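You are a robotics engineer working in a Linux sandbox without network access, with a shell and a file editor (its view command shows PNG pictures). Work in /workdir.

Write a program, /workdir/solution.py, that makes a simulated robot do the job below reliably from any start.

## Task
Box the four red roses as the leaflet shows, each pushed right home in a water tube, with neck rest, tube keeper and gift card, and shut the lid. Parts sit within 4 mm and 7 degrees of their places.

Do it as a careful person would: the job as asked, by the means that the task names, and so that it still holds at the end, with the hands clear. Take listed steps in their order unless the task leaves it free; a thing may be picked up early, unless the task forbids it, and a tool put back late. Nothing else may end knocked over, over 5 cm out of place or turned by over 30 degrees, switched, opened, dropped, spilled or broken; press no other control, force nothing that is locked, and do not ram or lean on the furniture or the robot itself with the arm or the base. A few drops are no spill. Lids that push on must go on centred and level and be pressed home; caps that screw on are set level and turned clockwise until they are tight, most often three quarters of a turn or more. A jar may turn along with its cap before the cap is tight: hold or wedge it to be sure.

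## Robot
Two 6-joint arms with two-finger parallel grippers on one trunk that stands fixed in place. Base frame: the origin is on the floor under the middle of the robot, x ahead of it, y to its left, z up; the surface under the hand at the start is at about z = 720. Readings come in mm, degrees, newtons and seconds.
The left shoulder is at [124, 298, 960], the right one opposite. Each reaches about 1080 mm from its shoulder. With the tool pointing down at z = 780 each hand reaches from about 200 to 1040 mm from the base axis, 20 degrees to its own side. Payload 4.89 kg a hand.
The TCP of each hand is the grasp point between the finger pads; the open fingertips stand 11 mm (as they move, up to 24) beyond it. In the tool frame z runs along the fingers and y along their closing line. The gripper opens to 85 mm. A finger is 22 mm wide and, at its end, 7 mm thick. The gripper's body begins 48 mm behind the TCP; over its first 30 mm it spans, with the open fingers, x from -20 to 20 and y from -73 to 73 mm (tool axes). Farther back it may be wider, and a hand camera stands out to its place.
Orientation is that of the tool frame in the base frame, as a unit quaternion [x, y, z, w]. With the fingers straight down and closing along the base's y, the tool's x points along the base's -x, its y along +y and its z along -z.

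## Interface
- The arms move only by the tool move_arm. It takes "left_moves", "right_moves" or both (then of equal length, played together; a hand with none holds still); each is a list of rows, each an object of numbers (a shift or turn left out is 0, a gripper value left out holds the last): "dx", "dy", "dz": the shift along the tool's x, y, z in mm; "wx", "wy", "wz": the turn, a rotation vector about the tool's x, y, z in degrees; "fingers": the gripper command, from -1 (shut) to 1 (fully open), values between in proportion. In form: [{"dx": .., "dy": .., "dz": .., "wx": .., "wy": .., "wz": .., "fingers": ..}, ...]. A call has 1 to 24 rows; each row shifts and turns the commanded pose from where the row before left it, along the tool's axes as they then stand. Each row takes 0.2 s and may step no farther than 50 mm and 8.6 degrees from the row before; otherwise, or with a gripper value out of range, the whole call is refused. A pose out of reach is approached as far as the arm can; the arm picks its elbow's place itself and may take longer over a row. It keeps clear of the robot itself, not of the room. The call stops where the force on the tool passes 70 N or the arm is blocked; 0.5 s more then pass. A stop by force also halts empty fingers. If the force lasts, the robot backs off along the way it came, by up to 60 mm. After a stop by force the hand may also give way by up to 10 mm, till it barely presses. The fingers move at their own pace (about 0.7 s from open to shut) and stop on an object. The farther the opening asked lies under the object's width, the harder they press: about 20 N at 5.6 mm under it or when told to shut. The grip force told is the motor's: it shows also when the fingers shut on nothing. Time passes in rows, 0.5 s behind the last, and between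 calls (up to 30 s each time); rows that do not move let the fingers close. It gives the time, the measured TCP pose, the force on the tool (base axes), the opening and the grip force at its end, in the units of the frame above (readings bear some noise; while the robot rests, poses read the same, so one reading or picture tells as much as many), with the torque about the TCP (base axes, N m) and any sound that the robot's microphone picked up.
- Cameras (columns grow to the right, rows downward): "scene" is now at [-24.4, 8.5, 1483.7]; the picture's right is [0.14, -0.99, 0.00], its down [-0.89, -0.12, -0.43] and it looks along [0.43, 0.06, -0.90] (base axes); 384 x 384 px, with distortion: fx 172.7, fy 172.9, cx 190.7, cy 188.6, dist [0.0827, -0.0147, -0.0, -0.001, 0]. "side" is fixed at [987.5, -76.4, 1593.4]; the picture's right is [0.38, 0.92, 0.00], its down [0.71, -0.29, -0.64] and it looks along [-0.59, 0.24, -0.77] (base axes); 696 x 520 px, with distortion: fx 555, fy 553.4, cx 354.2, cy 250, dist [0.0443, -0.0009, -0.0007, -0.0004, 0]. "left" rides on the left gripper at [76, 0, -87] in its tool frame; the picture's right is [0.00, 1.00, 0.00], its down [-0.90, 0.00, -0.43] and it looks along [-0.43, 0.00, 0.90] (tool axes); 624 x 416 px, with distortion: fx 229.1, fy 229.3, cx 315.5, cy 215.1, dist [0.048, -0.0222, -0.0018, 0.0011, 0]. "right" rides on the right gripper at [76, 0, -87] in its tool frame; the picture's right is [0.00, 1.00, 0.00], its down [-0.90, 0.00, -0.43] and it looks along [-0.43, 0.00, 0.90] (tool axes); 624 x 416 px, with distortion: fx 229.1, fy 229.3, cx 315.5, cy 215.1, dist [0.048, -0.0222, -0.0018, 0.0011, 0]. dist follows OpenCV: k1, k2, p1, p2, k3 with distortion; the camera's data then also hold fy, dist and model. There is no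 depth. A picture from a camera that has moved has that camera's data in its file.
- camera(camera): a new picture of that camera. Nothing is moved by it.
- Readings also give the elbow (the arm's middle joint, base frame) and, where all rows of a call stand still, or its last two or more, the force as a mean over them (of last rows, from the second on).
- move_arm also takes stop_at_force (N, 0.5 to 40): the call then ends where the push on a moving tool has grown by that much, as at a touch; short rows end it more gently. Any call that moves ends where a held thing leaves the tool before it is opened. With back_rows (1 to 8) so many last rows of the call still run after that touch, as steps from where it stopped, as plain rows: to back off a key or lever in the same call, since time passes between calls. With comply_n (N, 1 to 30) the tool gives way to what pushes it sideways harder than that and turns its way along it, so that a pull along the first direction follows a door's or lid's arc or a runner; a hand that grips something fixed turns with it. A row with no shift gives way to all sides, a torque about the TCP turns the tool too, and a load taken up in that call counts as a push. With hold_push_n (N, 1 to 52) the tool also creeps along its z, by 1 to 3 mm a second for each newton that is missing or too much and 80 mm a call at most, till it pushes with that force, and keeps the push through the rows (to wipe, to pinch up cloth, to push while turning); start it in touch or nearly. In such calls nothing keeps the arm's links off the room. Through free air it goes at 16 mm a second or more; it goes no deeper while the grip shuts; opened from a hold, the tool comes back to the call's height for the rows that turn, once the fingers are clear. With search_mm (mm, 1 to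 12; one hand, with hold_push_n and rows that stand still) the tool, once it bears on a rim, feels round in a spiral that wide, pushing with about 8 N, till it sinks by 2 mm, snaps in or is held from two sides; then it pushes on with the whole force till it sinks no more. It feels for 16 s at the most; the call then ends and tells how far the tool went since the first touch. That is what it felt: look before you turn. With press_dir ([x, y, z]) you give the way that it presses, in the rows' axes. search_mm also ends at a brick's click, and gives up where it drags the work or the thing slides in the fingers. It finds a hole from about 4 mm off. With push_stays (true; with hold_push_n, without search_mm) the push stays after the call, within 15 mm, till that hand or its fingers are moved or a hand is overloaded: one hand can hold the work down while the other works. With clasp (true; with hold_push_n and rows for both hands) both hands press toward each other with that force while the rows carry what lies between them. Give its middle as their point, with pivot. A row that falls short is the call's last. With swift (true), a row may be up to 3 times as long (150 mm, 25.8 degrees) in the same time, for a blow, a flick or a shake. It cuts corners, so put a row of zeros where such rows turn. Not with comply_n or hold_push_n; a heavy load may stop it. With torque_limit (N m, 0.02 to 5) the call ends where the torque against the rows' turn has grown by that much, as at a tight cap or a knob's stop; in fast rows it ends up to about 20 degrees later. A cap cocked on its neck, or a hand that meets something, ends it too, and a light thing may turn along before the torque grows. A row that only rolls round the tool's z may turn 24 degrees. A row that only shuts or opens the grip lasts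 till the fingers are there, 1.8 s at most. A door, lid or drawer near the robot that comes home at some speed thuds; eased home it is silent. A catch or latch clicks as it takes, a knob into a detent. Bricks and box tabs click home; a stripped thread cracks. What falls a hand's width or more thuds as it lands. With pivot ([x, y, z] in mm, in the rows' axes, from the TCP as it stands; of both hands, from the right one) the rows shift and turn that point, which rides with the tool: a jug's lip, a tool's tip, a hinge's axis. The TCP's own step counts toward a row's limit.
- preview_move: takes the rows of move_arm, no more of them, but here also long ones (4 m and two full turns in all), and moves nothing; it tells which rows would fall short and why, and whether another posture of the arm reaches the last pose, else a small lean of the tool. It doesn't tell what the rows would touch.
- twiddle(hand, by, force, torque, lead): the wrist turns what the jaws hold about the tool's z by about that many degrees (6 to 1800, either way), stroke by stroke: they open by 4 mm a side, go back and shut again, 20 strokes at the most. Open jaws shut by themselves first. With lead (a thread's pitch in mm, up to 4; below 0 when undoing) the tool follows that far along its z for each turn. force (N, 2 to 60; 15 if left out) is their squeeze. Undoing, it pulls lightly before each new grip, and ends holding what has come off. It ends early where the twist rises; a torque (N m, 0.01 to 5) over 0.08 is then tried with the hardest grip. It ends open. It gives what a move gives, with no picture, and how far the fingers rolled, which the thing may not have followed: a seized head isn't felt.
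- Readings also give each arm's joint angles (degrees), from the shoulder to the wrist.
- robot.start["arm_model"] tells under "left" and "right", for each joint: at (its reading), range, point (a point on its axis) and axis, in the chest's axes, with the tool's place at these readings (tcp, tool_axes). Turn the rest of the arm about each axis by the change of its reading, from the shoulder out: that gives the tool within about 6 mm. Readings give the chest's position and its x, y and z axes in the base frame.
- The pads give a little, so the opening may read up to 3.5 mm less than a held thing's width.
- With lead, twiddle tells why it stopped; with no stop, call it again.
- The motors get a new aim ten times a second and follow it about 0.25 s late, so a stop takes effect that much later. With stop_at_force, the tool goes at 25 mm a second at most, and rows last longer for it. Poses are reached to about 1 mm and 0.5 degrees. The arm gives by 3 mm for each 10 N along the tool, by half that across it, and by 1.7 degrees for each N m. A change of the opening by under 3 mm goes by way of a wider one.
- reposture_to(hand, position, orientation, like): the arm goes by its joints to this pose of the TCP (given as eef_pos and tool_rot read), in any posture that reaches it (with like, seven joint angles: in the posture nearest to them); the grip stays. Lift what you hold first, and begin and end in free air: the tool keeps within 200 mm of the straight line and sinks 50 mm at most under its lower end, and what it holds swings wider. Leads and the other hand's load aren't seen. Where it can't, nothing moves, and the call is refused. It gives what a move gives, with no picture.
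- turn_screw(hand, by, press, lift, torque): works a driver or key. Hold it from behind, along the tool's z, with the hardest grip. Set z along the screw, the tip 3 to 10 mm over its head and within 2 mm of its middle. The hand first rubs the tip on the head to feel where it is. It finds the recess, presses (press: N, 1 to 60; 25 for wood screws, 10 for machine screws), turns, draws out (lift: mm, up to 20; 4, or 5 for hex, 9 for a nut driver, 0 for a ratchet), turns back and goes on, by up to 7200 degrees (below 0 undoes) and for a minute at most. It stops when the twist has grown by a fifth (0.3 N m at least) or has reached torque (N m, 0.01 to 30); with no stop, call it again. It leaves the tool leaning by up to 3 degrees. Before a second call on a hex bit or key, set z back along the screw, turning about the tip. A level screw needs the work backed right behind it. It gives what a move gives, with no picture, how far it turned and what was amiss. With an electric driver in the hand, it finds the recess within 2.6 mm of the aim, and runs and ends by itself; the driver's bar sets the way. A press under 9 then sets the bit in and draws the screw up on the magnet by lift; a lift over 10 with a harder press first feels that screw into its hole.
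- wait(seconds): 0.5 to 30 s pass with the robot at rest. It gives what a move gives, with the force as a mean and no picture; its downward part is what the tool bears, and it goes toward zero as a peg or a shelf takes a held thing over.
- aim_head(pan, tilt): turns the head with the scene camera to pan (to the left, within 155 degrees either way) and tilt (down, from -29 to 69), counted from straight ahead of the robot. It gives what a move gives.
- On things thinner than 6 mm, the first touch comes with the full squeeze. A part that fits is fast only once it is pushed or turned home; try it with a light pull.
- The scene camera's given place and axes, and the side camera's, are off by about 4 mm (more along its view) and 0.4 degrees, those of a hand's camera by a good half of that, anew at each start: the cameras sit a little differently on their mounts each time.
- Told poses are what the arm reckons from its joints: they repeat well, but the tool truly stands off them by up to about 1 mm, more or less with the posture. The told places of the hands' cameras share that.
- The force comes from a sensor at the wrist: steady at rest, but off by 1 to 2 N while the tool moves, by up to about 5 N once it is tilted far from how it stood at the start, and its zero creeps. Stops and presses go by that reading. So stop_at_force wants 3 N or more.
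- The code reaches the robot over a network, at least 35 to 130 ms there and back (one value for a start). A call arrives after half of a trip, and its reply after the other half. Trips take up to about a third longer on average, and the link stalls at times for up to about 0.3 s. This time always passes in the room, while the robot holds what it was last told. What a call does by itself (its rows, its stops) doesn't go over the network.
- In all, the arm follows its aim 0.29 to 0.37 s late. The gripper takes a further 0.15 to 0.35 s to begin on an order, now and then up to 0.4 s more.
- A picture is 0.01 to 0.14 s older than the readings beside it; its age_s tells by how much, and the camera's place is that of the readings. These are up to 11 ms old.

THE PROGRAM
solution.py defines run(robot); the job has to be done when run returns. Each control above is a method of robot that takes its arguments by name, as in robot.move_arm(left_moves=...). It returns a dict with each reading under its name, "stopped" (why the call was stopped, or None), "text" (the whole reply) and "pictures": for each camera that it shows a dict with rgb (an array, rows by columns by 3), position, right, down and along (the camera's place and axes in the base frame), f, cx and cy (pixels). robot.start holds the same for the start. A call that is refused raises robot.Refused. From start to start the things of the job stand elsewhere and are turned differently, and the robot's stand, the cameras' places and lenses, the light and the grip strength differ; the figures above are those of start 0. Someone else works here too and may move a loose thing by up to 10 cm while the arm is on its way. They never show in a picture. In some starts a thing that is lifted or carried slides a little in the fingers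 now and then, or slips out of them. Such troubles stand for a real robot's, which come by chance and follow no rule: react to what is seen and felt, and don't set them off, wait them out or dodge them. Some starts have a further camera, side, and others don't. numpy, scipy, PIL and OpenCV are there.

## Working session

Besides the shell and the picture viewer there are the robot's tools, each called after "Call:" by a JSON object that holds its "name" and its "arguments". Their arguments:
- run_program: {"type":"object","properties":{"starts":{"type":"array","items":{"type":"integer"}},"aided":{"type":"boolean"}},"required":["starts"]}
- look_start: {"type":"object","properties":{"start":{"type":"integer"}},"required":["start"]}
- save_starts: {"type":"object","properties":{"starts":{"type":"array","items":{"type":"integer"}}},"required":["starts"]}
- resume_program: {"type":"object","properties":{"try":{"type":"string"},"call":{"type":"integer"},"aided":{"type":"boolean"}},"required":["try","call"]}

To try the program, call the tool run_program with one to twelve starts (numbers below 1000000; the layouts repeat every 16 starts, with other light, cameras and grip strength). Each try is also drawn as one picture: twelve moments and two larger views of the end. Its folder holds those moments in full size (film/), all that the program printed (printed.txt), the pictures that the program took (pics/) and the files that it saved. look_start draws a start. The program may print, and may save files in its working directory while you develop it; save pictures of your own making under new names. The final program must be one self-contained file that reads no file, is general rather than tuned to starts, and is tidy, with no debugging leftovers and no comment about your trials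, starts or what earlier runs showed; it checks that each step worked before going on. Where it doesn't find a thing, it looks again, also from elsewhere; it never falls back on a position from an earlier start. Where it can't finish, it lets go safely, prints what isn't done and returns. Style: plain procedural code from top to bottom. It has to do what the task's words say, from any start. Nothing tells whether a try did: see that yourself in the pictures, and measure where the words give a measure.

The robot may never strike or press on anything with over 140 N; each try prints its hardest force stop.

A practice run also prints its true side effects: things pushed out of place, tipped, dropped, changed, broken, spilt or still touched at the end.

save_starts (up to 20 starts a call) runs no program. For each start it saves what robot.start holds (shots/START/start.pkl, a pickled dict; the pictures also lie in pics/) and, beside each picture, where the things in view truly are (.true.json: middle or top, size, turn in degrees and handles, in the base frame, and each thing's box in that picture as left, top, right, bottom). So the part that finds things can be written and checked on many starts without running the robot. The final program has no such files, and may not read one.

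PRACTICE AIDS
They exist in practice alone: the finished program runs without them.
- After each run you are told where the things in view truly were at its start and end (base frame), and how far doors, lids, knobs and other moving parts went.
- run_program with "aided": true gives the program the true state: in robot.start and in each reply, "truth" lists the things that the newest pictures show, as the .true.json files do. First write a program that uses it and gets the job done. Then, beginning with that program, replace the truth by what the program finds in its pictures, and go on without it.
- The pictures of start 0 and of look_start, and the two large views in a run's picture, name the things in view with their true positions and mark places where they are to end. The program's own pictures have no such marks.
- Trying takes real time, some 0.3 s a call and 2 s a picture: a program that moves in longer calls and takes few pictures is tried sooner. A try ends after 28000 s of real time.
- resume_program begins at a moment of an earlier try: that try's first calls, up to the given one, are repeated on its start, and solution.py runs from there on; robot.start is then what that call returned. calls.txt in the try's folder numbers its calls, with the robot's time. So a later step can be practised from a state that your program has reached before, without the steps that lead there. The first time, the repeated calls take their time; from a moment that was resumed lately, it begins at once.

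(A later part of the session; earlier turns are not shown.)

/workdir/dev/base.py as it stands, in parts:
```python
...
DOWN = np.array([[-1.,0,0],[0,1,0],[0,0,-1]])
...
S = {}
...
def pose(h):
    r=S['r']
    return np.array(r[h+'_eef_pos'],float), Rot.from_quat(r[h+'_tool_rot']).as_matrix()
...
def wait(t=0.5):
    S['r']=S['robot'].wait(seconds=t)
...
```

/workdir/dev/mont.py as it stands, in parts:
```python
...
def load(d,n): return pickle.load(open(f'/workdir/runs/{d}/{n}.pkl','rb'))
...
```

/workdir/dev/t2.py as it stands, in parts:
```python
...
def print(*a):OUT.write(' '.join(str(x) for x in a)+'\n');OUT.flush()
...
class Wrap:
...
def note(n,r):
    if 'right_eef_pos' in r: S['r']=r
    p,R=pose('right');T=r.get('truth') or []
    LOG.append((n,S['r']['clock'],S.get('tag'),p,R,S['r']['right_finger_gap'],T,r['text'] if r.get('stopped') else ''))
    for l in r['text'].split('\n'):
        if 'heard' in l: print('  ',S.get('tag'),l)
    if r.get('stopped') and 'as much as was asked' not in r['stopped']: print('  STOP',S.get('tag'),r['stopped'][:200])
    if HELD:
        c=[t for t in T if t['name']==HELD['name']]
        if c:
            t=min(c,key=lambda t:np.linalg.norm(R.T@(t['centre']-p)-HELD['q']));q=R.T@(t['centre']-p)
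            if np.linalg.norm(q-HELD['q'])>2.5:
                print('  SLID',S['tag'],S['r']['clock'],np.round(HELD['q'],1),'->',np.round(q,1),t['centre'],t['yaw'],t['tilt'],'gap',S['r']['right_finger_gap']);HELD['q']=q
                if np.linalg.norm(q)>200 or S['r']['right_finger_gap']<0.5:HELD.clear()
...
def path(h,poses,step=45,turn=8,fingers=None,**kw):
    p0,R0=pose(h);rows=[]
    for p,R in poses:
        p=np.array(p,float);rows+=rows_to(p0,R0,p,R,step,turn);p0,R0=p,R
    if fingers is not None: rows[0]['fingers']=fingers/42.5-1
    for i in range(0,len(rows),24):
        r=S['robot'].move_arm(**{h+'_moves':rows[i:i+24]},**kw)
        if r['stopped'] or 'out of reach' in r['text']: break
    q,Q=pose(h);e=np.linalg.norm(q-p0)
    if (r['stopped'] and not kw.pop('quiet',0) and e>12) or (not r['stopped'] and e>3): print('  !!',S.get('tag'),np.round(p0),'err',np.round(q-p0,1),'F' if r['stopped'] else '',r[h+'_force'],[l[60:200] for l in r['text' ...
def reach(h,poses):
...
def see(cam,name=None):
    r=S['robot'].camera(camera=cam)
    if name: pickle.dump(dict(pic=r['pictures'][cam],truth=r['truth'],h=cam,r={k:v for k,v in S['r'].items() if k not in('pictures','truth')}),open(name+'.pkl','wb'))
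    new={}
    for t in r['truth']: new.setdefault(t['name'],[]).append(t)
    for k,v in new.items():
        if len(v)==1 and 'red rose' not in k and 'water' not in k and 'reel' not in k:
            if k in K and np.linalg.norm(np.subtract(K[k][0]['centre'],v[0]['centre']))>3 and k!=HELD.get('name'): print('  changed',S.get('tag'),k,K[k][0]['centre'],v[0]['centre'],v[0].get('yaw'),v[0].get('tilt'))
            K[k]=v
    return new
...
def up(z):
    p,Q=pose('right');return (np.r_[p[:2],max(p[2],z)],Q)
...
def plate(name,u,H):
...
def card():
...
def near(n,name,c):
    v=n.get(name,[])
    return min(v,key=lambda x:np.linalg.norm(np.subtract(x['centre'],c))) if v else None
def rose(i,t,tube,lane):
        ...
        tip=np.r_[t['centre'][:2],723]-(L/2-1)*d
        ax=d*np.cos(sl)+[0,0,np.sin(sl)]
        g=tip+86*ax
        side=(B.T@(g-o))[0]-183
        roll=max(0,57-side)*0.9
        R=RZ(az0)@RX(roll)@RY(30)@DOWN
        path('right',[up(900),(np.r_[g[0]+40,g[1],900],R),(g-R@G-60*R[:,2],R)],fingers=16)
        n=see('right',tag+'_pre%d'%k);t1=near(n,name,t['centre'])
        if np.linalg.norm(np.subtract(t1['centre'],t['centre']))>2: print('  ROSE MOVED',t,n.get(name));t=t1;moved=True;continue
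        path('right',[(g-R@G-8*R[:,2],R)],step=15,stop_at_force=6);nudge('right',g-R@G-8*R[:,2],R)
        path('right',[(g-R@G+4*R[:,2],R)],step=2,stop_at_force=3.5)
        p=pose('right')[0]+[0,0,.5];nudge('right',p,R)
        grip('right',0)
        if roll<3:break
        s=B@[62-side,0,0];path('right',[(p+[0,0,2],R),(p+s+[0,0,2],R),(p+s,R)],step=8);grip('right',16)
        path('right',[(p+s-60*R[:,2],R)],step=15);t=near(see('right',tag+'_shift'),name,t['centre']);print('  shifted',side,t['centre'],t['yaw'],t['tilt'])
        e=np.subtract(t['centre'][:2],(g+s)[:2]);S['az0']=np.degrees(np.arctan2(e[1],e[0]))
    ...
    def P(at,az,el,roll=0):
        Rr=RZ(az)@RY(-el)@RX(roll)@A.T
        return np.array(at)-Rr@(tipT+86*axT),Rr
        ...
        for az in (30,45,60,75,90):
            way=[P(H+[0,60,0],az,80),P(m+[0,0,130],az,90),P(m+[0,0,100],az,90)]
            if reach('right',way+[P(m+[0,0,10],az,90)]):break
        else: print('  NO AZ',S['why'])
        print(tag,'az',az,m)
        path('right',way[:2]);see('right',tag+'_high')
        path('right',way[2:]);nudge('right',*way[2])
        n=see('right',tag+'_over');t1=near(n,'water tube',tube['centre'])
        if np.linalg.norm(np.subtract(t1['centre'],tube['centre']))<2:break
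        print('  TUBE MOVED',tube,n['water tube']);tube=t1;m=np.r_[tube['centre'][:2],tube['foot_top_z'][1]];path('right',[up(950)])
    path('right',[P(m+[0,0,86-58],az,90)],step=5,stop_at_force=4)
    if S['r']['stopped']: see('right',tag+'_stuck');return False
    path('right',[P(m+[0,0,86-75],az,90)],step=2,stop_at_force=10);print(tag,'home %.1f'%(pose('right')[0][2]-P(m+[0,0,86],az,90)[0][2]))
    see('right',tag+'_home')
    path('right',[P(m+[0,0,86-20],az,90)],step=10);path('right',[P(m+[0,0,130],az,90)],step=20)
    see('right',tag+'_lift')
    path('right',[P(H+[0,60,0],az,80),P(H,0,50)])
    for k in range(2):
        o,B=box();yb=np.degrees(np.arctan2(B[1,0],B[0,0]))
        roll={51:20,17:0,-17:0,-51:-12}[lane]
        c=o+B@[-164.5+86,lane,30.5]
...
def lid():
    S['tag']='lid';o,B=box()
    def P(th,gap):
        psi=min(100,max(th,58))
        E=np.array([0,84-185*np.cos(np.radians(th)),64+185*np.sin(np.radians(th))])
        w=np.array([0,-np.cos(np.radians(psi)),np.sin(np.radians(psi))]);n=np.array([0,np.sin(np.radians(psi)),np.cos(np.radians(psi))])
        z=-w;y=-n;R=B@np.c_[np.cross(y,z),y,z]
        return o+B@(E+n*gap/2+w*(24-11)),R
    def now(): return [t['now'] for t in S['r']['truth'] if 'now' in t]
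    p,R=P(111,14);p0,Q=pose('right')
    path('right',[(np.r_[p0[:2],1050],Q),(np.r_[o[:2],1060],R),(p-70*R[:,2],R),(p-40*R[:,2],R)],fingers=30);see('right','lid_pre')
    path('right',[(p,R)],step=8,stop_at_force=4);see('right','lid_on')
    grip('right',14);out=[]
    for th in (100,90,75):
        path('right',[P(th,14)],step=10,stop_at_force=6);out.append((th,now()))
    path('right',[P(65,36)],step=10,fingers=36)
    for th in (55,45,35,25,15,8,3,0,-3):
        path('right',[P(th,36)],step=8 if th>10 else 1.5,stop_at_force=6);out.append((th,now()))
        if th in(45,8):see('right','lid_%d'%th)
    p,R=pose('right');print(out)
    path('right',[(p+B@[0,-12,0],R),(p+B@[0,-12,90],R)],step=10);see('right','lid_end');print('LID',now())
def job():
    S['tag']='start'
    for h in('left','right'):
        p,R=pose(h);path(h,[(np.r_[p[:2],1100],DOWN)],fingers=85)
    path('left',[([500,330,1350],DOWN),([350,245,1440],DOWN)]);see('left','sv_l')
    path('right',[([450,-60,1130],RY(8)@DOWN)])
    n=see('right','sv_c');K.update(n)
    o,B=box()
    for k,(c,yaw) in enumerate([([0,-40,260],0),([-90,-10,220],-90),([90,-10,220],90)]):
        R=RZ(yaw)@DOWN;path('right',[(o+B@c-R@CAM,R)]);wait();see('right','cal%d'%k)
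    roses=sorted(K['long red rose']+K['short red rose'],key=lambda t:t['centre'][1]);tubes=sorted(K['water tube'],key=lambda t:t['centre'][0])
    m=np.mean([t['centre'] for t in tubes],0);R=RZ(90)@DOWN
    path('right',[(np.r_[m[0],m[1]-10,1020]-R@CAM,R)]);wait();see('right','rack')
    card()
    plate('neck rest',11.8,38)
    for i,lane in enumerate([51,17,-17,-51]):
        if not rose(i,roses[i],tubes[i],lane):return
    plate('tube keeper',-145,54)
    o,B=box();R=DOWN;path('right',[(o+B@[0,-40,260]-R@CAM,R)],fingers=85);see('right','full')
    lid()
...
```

```bash
cd /workdir; for r in runs/013*; do echo $r; grep -v -e 'hold r' -e ' az ' -e snap -e 'PLACED water' $r/out.txt | cut -c1-200 ; done
```

```text
runs/013_start1
card gap 24 off 0
  hold card [-0.5 -0.7 41.6] -112.0 0 1.9 17.2
  changed card gift card [296.0, 26.0, 767.0] [297.0, 24.0, 751.0] -91.0 0
PLACED gift card [-41.6 -77.7  31. ] -91.0 0
neck gap 14 depth 13
  hold neck [-0.5  0.2 30.8] -78.0 0 6.1 22.1
neck seat 1.8
PLACED neck rest [12.   0.2 23. ] 179.0 0
r0 home -64.3
r0 laid 0.0
PLACED short red rose [-33.9  51.4  30. ] -1.0 90
r1 home -64.5
r1 laid 0.1
PLACED long red rose [ 0.7 17.  31. ] 99.0 91
r2 home -64.7
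r2 laid 0.2
PLACED short red rose [-33.7 -16.6  30. ] 8.0 90
r3 home -64.2
r3 laid -0.1
PLACED long red rose [  0.9 -51.   30. ] 176.0 91
tube gap 18 depth 16
  hold tube [-0.4  0.4 34.8] -78.0 0 6.1 21.7
tube seat 0.6
PLACED tube keeper [-146.    -0.5   31. ] 179.0 0
  changed lid rose box lid [491.0, -21.0, 863.0] [399.0, -19.0, 846.0] None None
  changed lid rose box lid [399.0, -19.0, 846.0] [374.0, -19.0, 798.0] None None
[(100, [103.1]), (90, [93.2]), (75, [75.2]), (55, [55.0]), (45, [45.3]), (35, [34.9]), (25, [25.3]), (15, [15.2]), (8, [8.0]), (3, [3.0]), (0, [-0.0]), (-3, [-0.0])]
  changed lid rose box lid [374.0, -19.0, 798.0] [372.0, -19.0, 786.0] None None
LID [-0.0]
runs/013_start16
holder gap 60.1
  changed pullh gift card [182.0, 23.0, 753.0] [206.0, 24.0, 753.0] -81.0 9
  changed pullh card holder [185.0, 23.0, 728.0] [209.0, 24.0, 728.0] -81.0 0
card gap 24 off 0
  hold card [ 0.8 -0.5 42.8] -81.0 1 2.0 27.8
  changed card gift card [291.0, 155.0, 771.0] [290.0, 154.0, 751.0] -92.0 0
PLACED gift card [-41.6 -78.7  31. ] -92.0 0
  changed pull neck rest [187.0, 182.0, 745.0] [206.0, 181.0, 745.0] -99.0 0
  changed pull tube keeper [222.0, 177.0, 753.0] [243.0, 177.0, 753.0] -99.0 0
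  changed pull slotted block [205.0, 180.0, 729.0] [224.0, 178.0, 729.0] -99.0 0
neck gap 18 depth 16
  hold neck [ 0.3  0.2 28.5] -99.0 1 5.9 32.5
neck seat 2.6
PLACED neck rest [11.  -0.8 23. ] 179.0 0
r0 home -63.9
r0 laid -0.1
PLACED short red rose [-34.9  51.4  30. ] -1.0 90
r1 home -64.1
r1 laid 0.0
PLACED long red rose [ 0.7 17.  31. ] 89.0 91
r2 home -64.1
r2 laid 0.1
PLACED short red rose [-33.7 -16.6  30. ] 12.0 90
  shifted 43.993373779291716 [331.0, -132.0, 733.0] 0.0 86
r3 home -64.8
r3 laid -0.1
PLACED long red rose [  1.9 -51.   30. ] 176.0 91
tube gap 18 depth 16
  hold tube [ 0.  -0.1 34.3] -99.0 1 5.9 32.3
tube seat 0.2
PLACED tube keeper [-145.    -0.5   31. ] 179.0 0
  changed lid rose box lid [485.0, 109.0, 863.0] [393.0, 111.0, 846.0] None None
  changed lid rose box lid [393.0, 111.0, 846.0] [368.0, 111.0, 798.0] None None
[(100, [103.4]), (90, [93.0]), (75, [75.1]), (55, [54.9]), (45, [45.1]), (35, [35.0]), (25, [24.8]), (15, [15.3]), (8, [7.9]), (3, [3.1]), (0, [-0.0]), (-3, [-0.0])]
  changed lid rose box lid [368.0, 111.0, 798.0] [366.0, 111.0, 786.0] None None
LID [-0.0]
runs/013_start2
card gap 24 off 0
  hold card [ 0.8 -0.4 42.4] -96.0 1 2.1 20.9
  changed card gift card [449.0, 50.0, 767.0] [449.0, 50.0, 751.0] -88.0 2
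PLACED gift card [-41.7 -77.6  31. ] -88.0 2
neck gap 18 depth 16
  hold neck [-0.   0.6 27.2] -101.0 0 6.1 26.2
neck seat 1.4
PLACED neck rest [11.   0.6 23. ] -178.0 0
r0 home -65.2
r0 laid 0.1
PLACED short red rose [-31.2  52.1  30. ] 2.0 90
r1 home -63.7
r1 laid 0.2
PLACED long red rose [ 0.6 17.  31. ] 99.0 91
r2 home -64.1
r2 laid 1.1
PLACED short red rose [-34.6 -16.8  30. ] 9.0 90
  shifted 37.45927401357201 [482.0, -237.0, 733.0] 0.0 86
r3 home -65.1
r3 laid 0.2
PLACED long red rose [  2.2 -51.1  30. ] 179.0 91
tube gap 18 depth 16
  hold tube [-0.3 -0.2 35.3] -101.0 0 6.1 25.9
tube seat 1.2
PLACED tube keeper [-1.451e+02  1.000e-01  3.100e+01] -178.0 0
  changed lid rose box lid [646.0, 15.0, 863.0] [553.0, 12.0, 846.0] None None
  changed lid rose box lid [553.0, 12.0, 846.0] [528.0, 11.0, 797.0] None None
[(100, [103.1]), (90, [92.9]), (75, [74.9]), (55, [54.4]), (45, [44.9]), (35, [34.8]), (25, [24.9]), (15, [14.8]), (8, [7.5]), (3, [2.8]), (0, [-0.0]), (-3, [-0.0])]
  changed lid rose box lid [528.0, 11.0, 797.0] [526.0, 11.0, 786.0] None None
LID [-0.0]
runs/013_start22
card gap 24 off 0
  hold card [ 1.2 -0.1 43. ] -98.0 0 1.9 18.7
  changed card gift card [335.0, 153.0, 766.0] [336.0, 153.0, 751.0] -91.0 0
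PLACED gift card [-42.6 -77.8  31. ] -91.0 0
  changed pull neck rest [183.0, 238.0, 745.0] [207.0, 238.0, 745.0] -91.0 0
  changed pull tube keeper [219.0, 237.0, 753.0] [244.0, 237.0, 753.0] -91.0 0
  changed pull slotted block [201.0, 237.0, 729.0] [226.0, 237.0, 729.0] -91.0 0
neck gap 18 depth 16
  hold neck [-0.4 -0.1 26.9] -91.0 1 6.1 23.8
neck seat 0.8
PLACED neck rest [12.   0.2 23. ] 179.0 0
  SLID r0 110.5 [-37.8  -0.   -7. ] -> [-51.7  -1.   19.5] [296.0, -244.0, 734.0] 0.0 85 gap 0.0
  STOP r0 stopped in row 1 (right hand): the held thing left the tool; the commanded pose is now the measured one
  !! r0 [ 261. -243.  916.] err [   0.3    0.  -139.6] F [0.7, -1.5, -0.4] []
r0 home -74.4
r0 laid -3.5
r1 home -64.1
r1 laid 0.2
PLACED long red rose [ 1.7 17.  30. ] 83.0 91
r2 home -64.2
r2 laid 0.2
PLACED short red rose [-32.7 -17.6  30. ] 18.0 90
  shifted 42.779036678656695 [331.0, -133.0, 733.0] -1.0 86
r3 home -64.9
r3 laid 0.4
PLACED long red rose [  3.9 -50.9  30. ] 176.0 91
tube gap 18 depth 16
  hold tube [-0.1  0.2 34.5] -91.0 0 6.1 23.7
  SLID tube 340.7 [-0.1  0.2 34.5] -> [-1.1 -0.1 41. ] [416.0, 253.0, 816.0] 179.0 0 gap 6.1
  !! tube [416. 254. 780.] err [ 0.5 -0.2 12.4] F [0.6, -0.9, 2.4] []
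tube seat 7.4
PLACED tube keeper [-1.451e+02 -1.000e-01  3.100e+01] 179.0 0
  changed lid rose box lid [530.0, 105.0, 863.0] [437.0, 108.0, 846.0] None None
  changed lid rose box lid [437.0, 108.0, 846.0] [412.0, 108.0, 798.0] None None
[(100, [103.2]), (90, [92.8]), (75, [75.0]), (55, [54.9]), (45, [44.8]), (35, [34.9]), (25, [24.8]), (15, [14.7]), (8, [8.0]), (3, [3.0]), (0, [-0.0]), (-3, [-0.0])]
  changed lid rose box lid [412.0, 108.0, 798.0] [411.0, 108.0, 786.0] None None
LID [-0.0]
runs/013_start3
card gap 24 off 0
  hold card [-0.7  0.3 42.3] -102.0 0 1.9 16.7
  changed card gift card [315.0, 113.0, 766.0] [317.0, 113.0, 751.0] -89.0 5
PLACED gift card [-43.3 -76.3  31. ] -89.0 5
neck gap 18 depth 16
  hold neck [-0.3 -0.3 27.4] -81.0 1 6.0 22.0
neck seat 1.3
PLACED neck rest [12.   0.8 23. ] -179.0 0
  SLID r0 115.0 [-37.7  -0.   -7.6] -> [-36.9  -0.7  -5.2] [351.0, 308.0, 949.0] 30.0 2 gap 6.0
  !! r0 [336. 299. 826.] err [ 0.3  0.6 12.7] F [1.0, 1.8, 1.6] []
r0 home -62.3
r0 laid -0.2
PLACED short red rose [-35.1  51.6  30. ] 2.0 90
  TUBE MOVED {'name': 'water tube', 'centre': [395.0, 312.0, 766.0], 'size': [21.0, 21.0, 77.0], 'yaw': -85.0, 'tilt': 0, 'foot_top_z': [728.0, 805.0]} [{'name': 'water tube', 'centre': [442.0, 213.0,
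  SLID r1 181.1 [-67.5   0.2 -23. ] -> [-64.7   0.5 -21.7] [393.0, 311.0, 910.0] 27.0 0 gap 6.0
  !! r1 [378. 301. 827.] err [-0.5  0.5 13.8] F [-0.1, 1.1, 2.3] []
r1 home -61.2
  SLID r1 196.3 [-64.7   0.5 -21.7] -> [-69.    0.3 -13.2] [412.0, 73.0, 766.0] 111.0 97 gap 6.0
  !! r1 [410. 138. 764.] err [ 0.7 -0.7 29.2] F [-0.1, -0.6, 0.4] []
r1 laid 25.2
PLACED long red rose [ 0.3 18.  31. ] 60.0 91
  TUBE MOVED {'name': 'water tube', 'centre': [441.0, 316.0, 766.0], 'size': [21.0, 21.0, 77.0], 'yaw': -85.0, 'tilt': 0, 'foot_top_z': [728.0, 805.0]} [{'name': 'water tube', 'centre': [443.0, 214.0,
r2 home -64.1
r2 laid 0.5
PLACED short red rose [-33.3 -16.4  30. ] 12.0 90
  shifted 51.35527144229948 [381.0, -174.0, 733.0] 0.0 86
r3 home -65.0
r3 laid 0.4
PLACED long red rose [  2.1 -51.   30. ] 178.0 91
tube gap 18 depth 16
  hold tube [-0.2 -0.2 34.4] -81.0 0 6.0 21.4
tube seat 0.1
PLACED tube keeper [-145.     0.5   31. ] -179.0 0
  changed lid rose box lid [512.0, 74.0, 863.0] [419.0, 72.0, 846.0] None None
  changed lid rose box lid [419.0, 72.0, 846.0] [394.0, 72.0, 798.0] None None
[(100, [103.0]), (90, [92.9]), (75, [74.9]), (55, [54.9]), (45, [44.8]), (35, [35.0]), (25, [24.8]), (15, [15.1]), (8, [7.8]), (3, [2.8]), (0, [-0.0]), (-3, [-0.0])]
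  changed lid rose box lid [394.0, 72.0, 798.0] [393.0, 71.0, 786.0] None None
LID [-0.0]
runs/013_start8
card gap 24 off 0
  hold card [-0.8 -0.7 42.9] -96.0 1 2.1 27.1
  changed card gift card [408.0, 67.0, 767.0] [408.0, 67.0, 751.0] -91.0 0
PLACED gift card [-43.6 -78.8  31. ] -91.0 0
neck gap 18 depth 16
  hold neck [-0.2 -0.8 26.4] -76.0 0 6.0 31.5
neck seat 0.3
PLACED neck rest [12.   1.2 23. ] 179.0 0
r0 home -64.7
r0 laid 0.1
PLACED short red rose [-32.9  51.4  30. ] -1.0 90
r1 home -63.6
r1 laid 0.1
PLACED long red rose [ 1.7 17.  31. ] 89.0 91
r2 home -63.6
r2 laid 0.1
PLACED short red rose [-34.7 -16.6  30. ] 5.0 90
  SLID r3 277.4 [-67.6  -0.1 -22.5] -> [-66.5  -0.  -19.2] [571.0, 279.0, 1012.0] 29.0 3 gap 6.0
  !! r3 [555. 269. 844.] err [ 1.4  0.6 35.4] F [-0.8, 2.0, -1.6] []
```

```bash
cd /workdir && cat > dev/slides.py <<'E'
import pickle,numpy as np,sys
def ana(run,tag,name):
    L=pickle.load(open(f'/workdir/runs/{run}/log.pkl','rb'));last=None
    for n,t,tg,p,R,gap,T,txt in L:
        if tg!=tag or gap>8 or n=='camera':continue
        c=[x for x in T if name in x['name']]
        if not c:continue
        x=min(c,key=lambda x:np.linalg.norm(R.T@(x['centre']-p)-(last if last is not None else [-50,0,-10] if 'rose' in name else [0,0,35])));q=R.T@(x['centre']-p);last=q
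        print('  ',t,np.round(p),np.round(q,1),x['yaw'],x['tilt'],gap,'F' if txt else '')
if __name__=='__main__':
    for a in (('013_start3','r0','rose'),('013_start3','r1','red rose'),('013_start8','r3','red rose'),('013_start22','tube','keeper')):
        print(a);ana(*a)
    import glob
    for f in sorted(glob.glob('/workdir/runs/01[23]*/log.pkl')):
        L=pickle.load(open(f,'rb'));seen=[]
        for n,t,tg,p,R,gap,T,txt in L:
            if tg!='start':break
            for x in T:
                k=(x['name'],)+tuple(x['centre'])
                if k not in seen:seen.append(k)
        from collections import Counter
        print(f,{k:v for k,v in Counter(k[0] for k in seen).items() if v!={'water tube':4,'long red rose':2,'short red rose':2}.get(k,1)})
E
python dev/slides.py
```

```text
('013_start3', 'r0', 'rose')
   104.3 [ 311. -293.  746.] [-37.7  -0.   -7.6] 1.0 85 6.0 
   105.7 [ 311. -293.  776.] [-37.1  -0.   -7.3] 1.0 85 6.0 
   107.3 [ 310. -293.  916.] [-37.8   0.   -6.9] 2.0 86 6.0 
   110.9 [384.  52. 968.] [-37.7   0.2  -7. ] 0.0 40 6.0 
   113.9 [337. 298. 945.] [-36.8   0.4  -5.5] 30.0 2 6.0 
   115.0 [336. 300. 916.] [-36.9  -0.7  -5.2] 30.0 2 6.0 
   116.1 [336. 299. 915.] [-37.4   0.4  -4.9] 30.0 2 6.0 
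   117.3 [335. 300. 915.] [-36.6   0.3  -4.9] 30.0 2 6.0 
   121.1 [336. 300. 843.] [-36.1  -0.2  -5.1] 30.0 2 6.0 
   123.2 [336. 300. 839.] [-36.5  -0.1  -5.5] 30.0 1 6.0 F
   125.1 [336. 299. 881.] [-36.6   0.6  -5.6] 30.0 2 6.0 
   126.8 [336. 299. 946.] [-35.8  -0.1  -5.7] 30.0 2 6.0 
   129.8 [383.  51. 969.] [-37.    0.5  -5.6] 0.0 41 6.0 
   134.7 [440. 140. 814.] [-35.7   0.2  -5.4] 6.0 92 6.0 
   135.9 [438. 141. 815.] [-36.3   0.6  -5.3] 4.0 91 6.0 
   137.1 [439. 140. 815.] [-36.5  -0.2  -5.2] 6.0 92 6.0 
   140.8 [439. 140. 765.] [-36.  -0.  -6.] 2.0 90 6.0 F
('013_start3', 'r1', 'red rose')
   157.2 [ 312. -250.  747.] [-67.5   0.2 -23. ] -1.0 86 6.0 
   158.6 [ 312. -250.  777.] [-67.9   0.  -23.2] -1.0 86 6.0 
   160.2 [ 312. -250.  918.] [-67.1  -0.  -23.6] -8.0 86 6.0 
   163.5 [382.  52. 971.] [-67.3   0.2 -23.1] 0.0 40 6.0 
   166.5 [380. 303. 947.] [-66.8   0.2 -22.8] 30.0 0 6.0 
   167.6 [380. 303. 917.] [-67.5  -0.4 -23.2] 30.0 0 6.0 
   168.6 [380. 303. 949.] [-66.9  -0.2 -23.3] 30.0 0 6.0 
   171.6 [378. 302. 946.] [-66.9   0.  -23.6] 30.0 0 6.0 
   172.6 [378. 302. 918.] [-67.    0.7 -22.8] 30.0 0 6.0 
   173.8 [378. 301. 915.] [-67.4   0.1 -22.5] 30.0 0 6.0 
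   174.9 [378. 302. 916.] [-67.   -0.1 -23. ] 30.0 0 6.0 
   176.1 [378. 301. 916.] [-67.3   0.5 -22.9] 30.0 0 6.0 
   177.2 [378. 301. 916.] [-67.2   0.3 -22.9] 30.0 0 6.0 
   181.1 [378. 302. 844.] [-64.7   0.5 -21.7] 27.0 0 6.0 
   182.9 [378. 302. 841.] [-65.    0.2 -21.1] 27.0 0 6.0 F
   184.8 [379. 302. 882.] [-64.5  -0.3 -20.9] 27.0 1 6.0 
   186.3 [378. 301. 946.] [-64.9   0.  -21.1] 27.0 0 6.0 
   189.3 [384.  50. 969.] [-64.7  -0.1 -21.2] -3.0 40 6.0 
   193.9 [410. 138. 818.] [-64.2  -0.4 -21.2] 171.0 90 6.0 
   196.3 [410. 138. 793.] [-69.    0.3 -13.2] 111.0 97 6.0 F
('013_start8', 'r3', 'red rose')
   268.0 [ 362. -214.  747.] [-67.6  -0.1 -22.5] 0.0 86 6.0 
   269.4 [ 362. -214.  777.] [-67.1  -0.5 -23.2] -9.0 87 6.0 
   271.0 [ 362. -215.  918.] [-67.1  -0.4 -23.2] -23.0 86 6.0 
   274.1 [440.   2. 971.] [-67.3  -0.2 -22.1] -2.0 40 6.0 
   277.4 [553. 269. 946.] [-66.5  -0.  -19.2] 29.0 3 6.0 
   278.4 [556. 269. 917.] [-66.9   0.1 -18.8] 28.0 3 6.0 
   279.6 [554. 269. 916.] [-67.3   0.1 -18.8] 28.0 3 6.0 
   282.4 [556. 270. 880.] [-66.6  -0.2 -19.3] 28.0 3 6.0 F
('013_start22', 'tube', 'keeper')
   334.9 [244. 237. 788.] [-0.1  0.2 34.5] -91.0 0 6.1 
   336.4 [244. 237. 813.] [-0.3 -0.  34.8] -91.0 0 6.1 
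   337.6 [254. 238. 881.] [-0.5  0.1 34.8] -91.0 0 6.1 
   340.7 [415. 253. 857.] [-1.1 -0.1 41. ] 179.0 0 6.1 
   341.9 [416. 254. 855.] [-0.3 -0.2 41.9] -167.0 0 6.1 
   343.6 [416. 254. 838.] [-0.4 -0.2 41.9] -167.0 0 6.1 
   345.1 [416. 254. 837.] [-1.1  0.2 41.4] 179.0 3 6.1 
   348.1 [416. 254. 792.] [-1.  -1.  41.4] 179.0 0 6.1 F
/workdir/runs/012_start0/log.pkl {}
/workdir/runs/012_start6/log.pkl {}
/workdir/runs/013_start1/log.pkl {}
/workdir/runs/013_start16/log.pkl {}
/workdir/runs/013_start2/log.pkl {}
/workdir/runs/013_start22/log.pkl {}
/workdir/runs/013_start3/log.pkl {'satin reel': 2}
/workdir/runs/013_start8/log.pkl {}
```

```bash
cd /workdir && python - <<'E'
s=open('dev/t2.py').read()
s=s.replace("if S['r']['stopped']: see('right',tag+'_stuck');return False","""if S['r']['stopped']:
        see('right',tag+'_stuck');print('  STUCK',tag,round(pose('right')[0][2]-P(m+[0,0,86],az,90)[0][2],1))""")
s=s.replace("""    if r.get('stopped') and 'as much as was asked' not in r['stopped']: print('  STOP',S.get('tag'),r['stopped'][:200])
""","""    if r.get('stopped') and 'as much as was asked' not in r['stopped']: print('  STOP',S.get('tag'),np.round(p),r['stopped'][:100])
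""")
s=s.replace("""    q,Q=pose(h);e=np.linalg.norm(q-p0)
    if (r""","""    if r['stopped'] and 'left the tool' in r['stopped']: raise Lost
    q,Q=pose(h);e=np.linalg.norm(q-p0)
    if (r""")
s=s.replace("LOG=[];","class Lost(Exception):pass\nLOG=[];")
s=s.replace("""    card()
    plate('neck rest',11.8,38)
""","""    def again(f,name,*a):
        for k in range(2):
            try: return f(*a)
            except Lost:
                tag=S['tag'];HELD.clear();wait();see('right',tag+'_lost%d'%k);p=pose('right')[0]
                path('right',[up(950),([max(p[0],380),p[1],1000],DOWN)],fingers=85);n=see('right',tag+'_lostv%d'%k)
                print('  LOST',[(t['centre'],t['yaw'],t['tilt']) for t in n.get(name,[])])
                t=near(n,name,a[1]['centre'] if f is rose else p)
                if f is rose:
                    if t is None or t['centre'][2]>736:return
                    a[1].update(t)
                elif t is None or t['tilt']>12:return
    again(card,'gift card')
    again(plate,'neck rest','neck rest',11.8,38)
""")
s=s.replace("if not rose(i,roses[i],tubes[i],lane):return","again(rose,roses[i]['name'],i,roses[i],tubes[i],lane)")
s=s.replace("    plate('tube keeper',-145,54)","    again(plate,'tube keeper','tube keeper',-145,54)")
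s=s.replace("and k!=HELD.get('name'):","and k!=HELD.get('name') and 'lid' not in k and 'pull' not in S['tag']:")
s=s.replace("p,R=pose('right');print(out)","p,R=pose('right')")
s=s.replace("np.linalg.norm(np.subtract(t1['centre'],tube['centre']))<2:break","np.linalg.norm(np.subtract(t1['centre'],tube['centre']))<3:break").replace("print('  TUBE MOVED',tube,n['water tube'])","print('  TUBE MOVED',tube['centre'],t1['centre'])").replace("print('  ROSE MOVED',t,n.get(name))","print('  ROSE MOVED',t['centre'],t1['centre'],t1['yaw'])")
open('dev/t2.py','w').write(s)
E
cat dev/base.py dev/t2.py > solution.py
```

```text
(no output)
```

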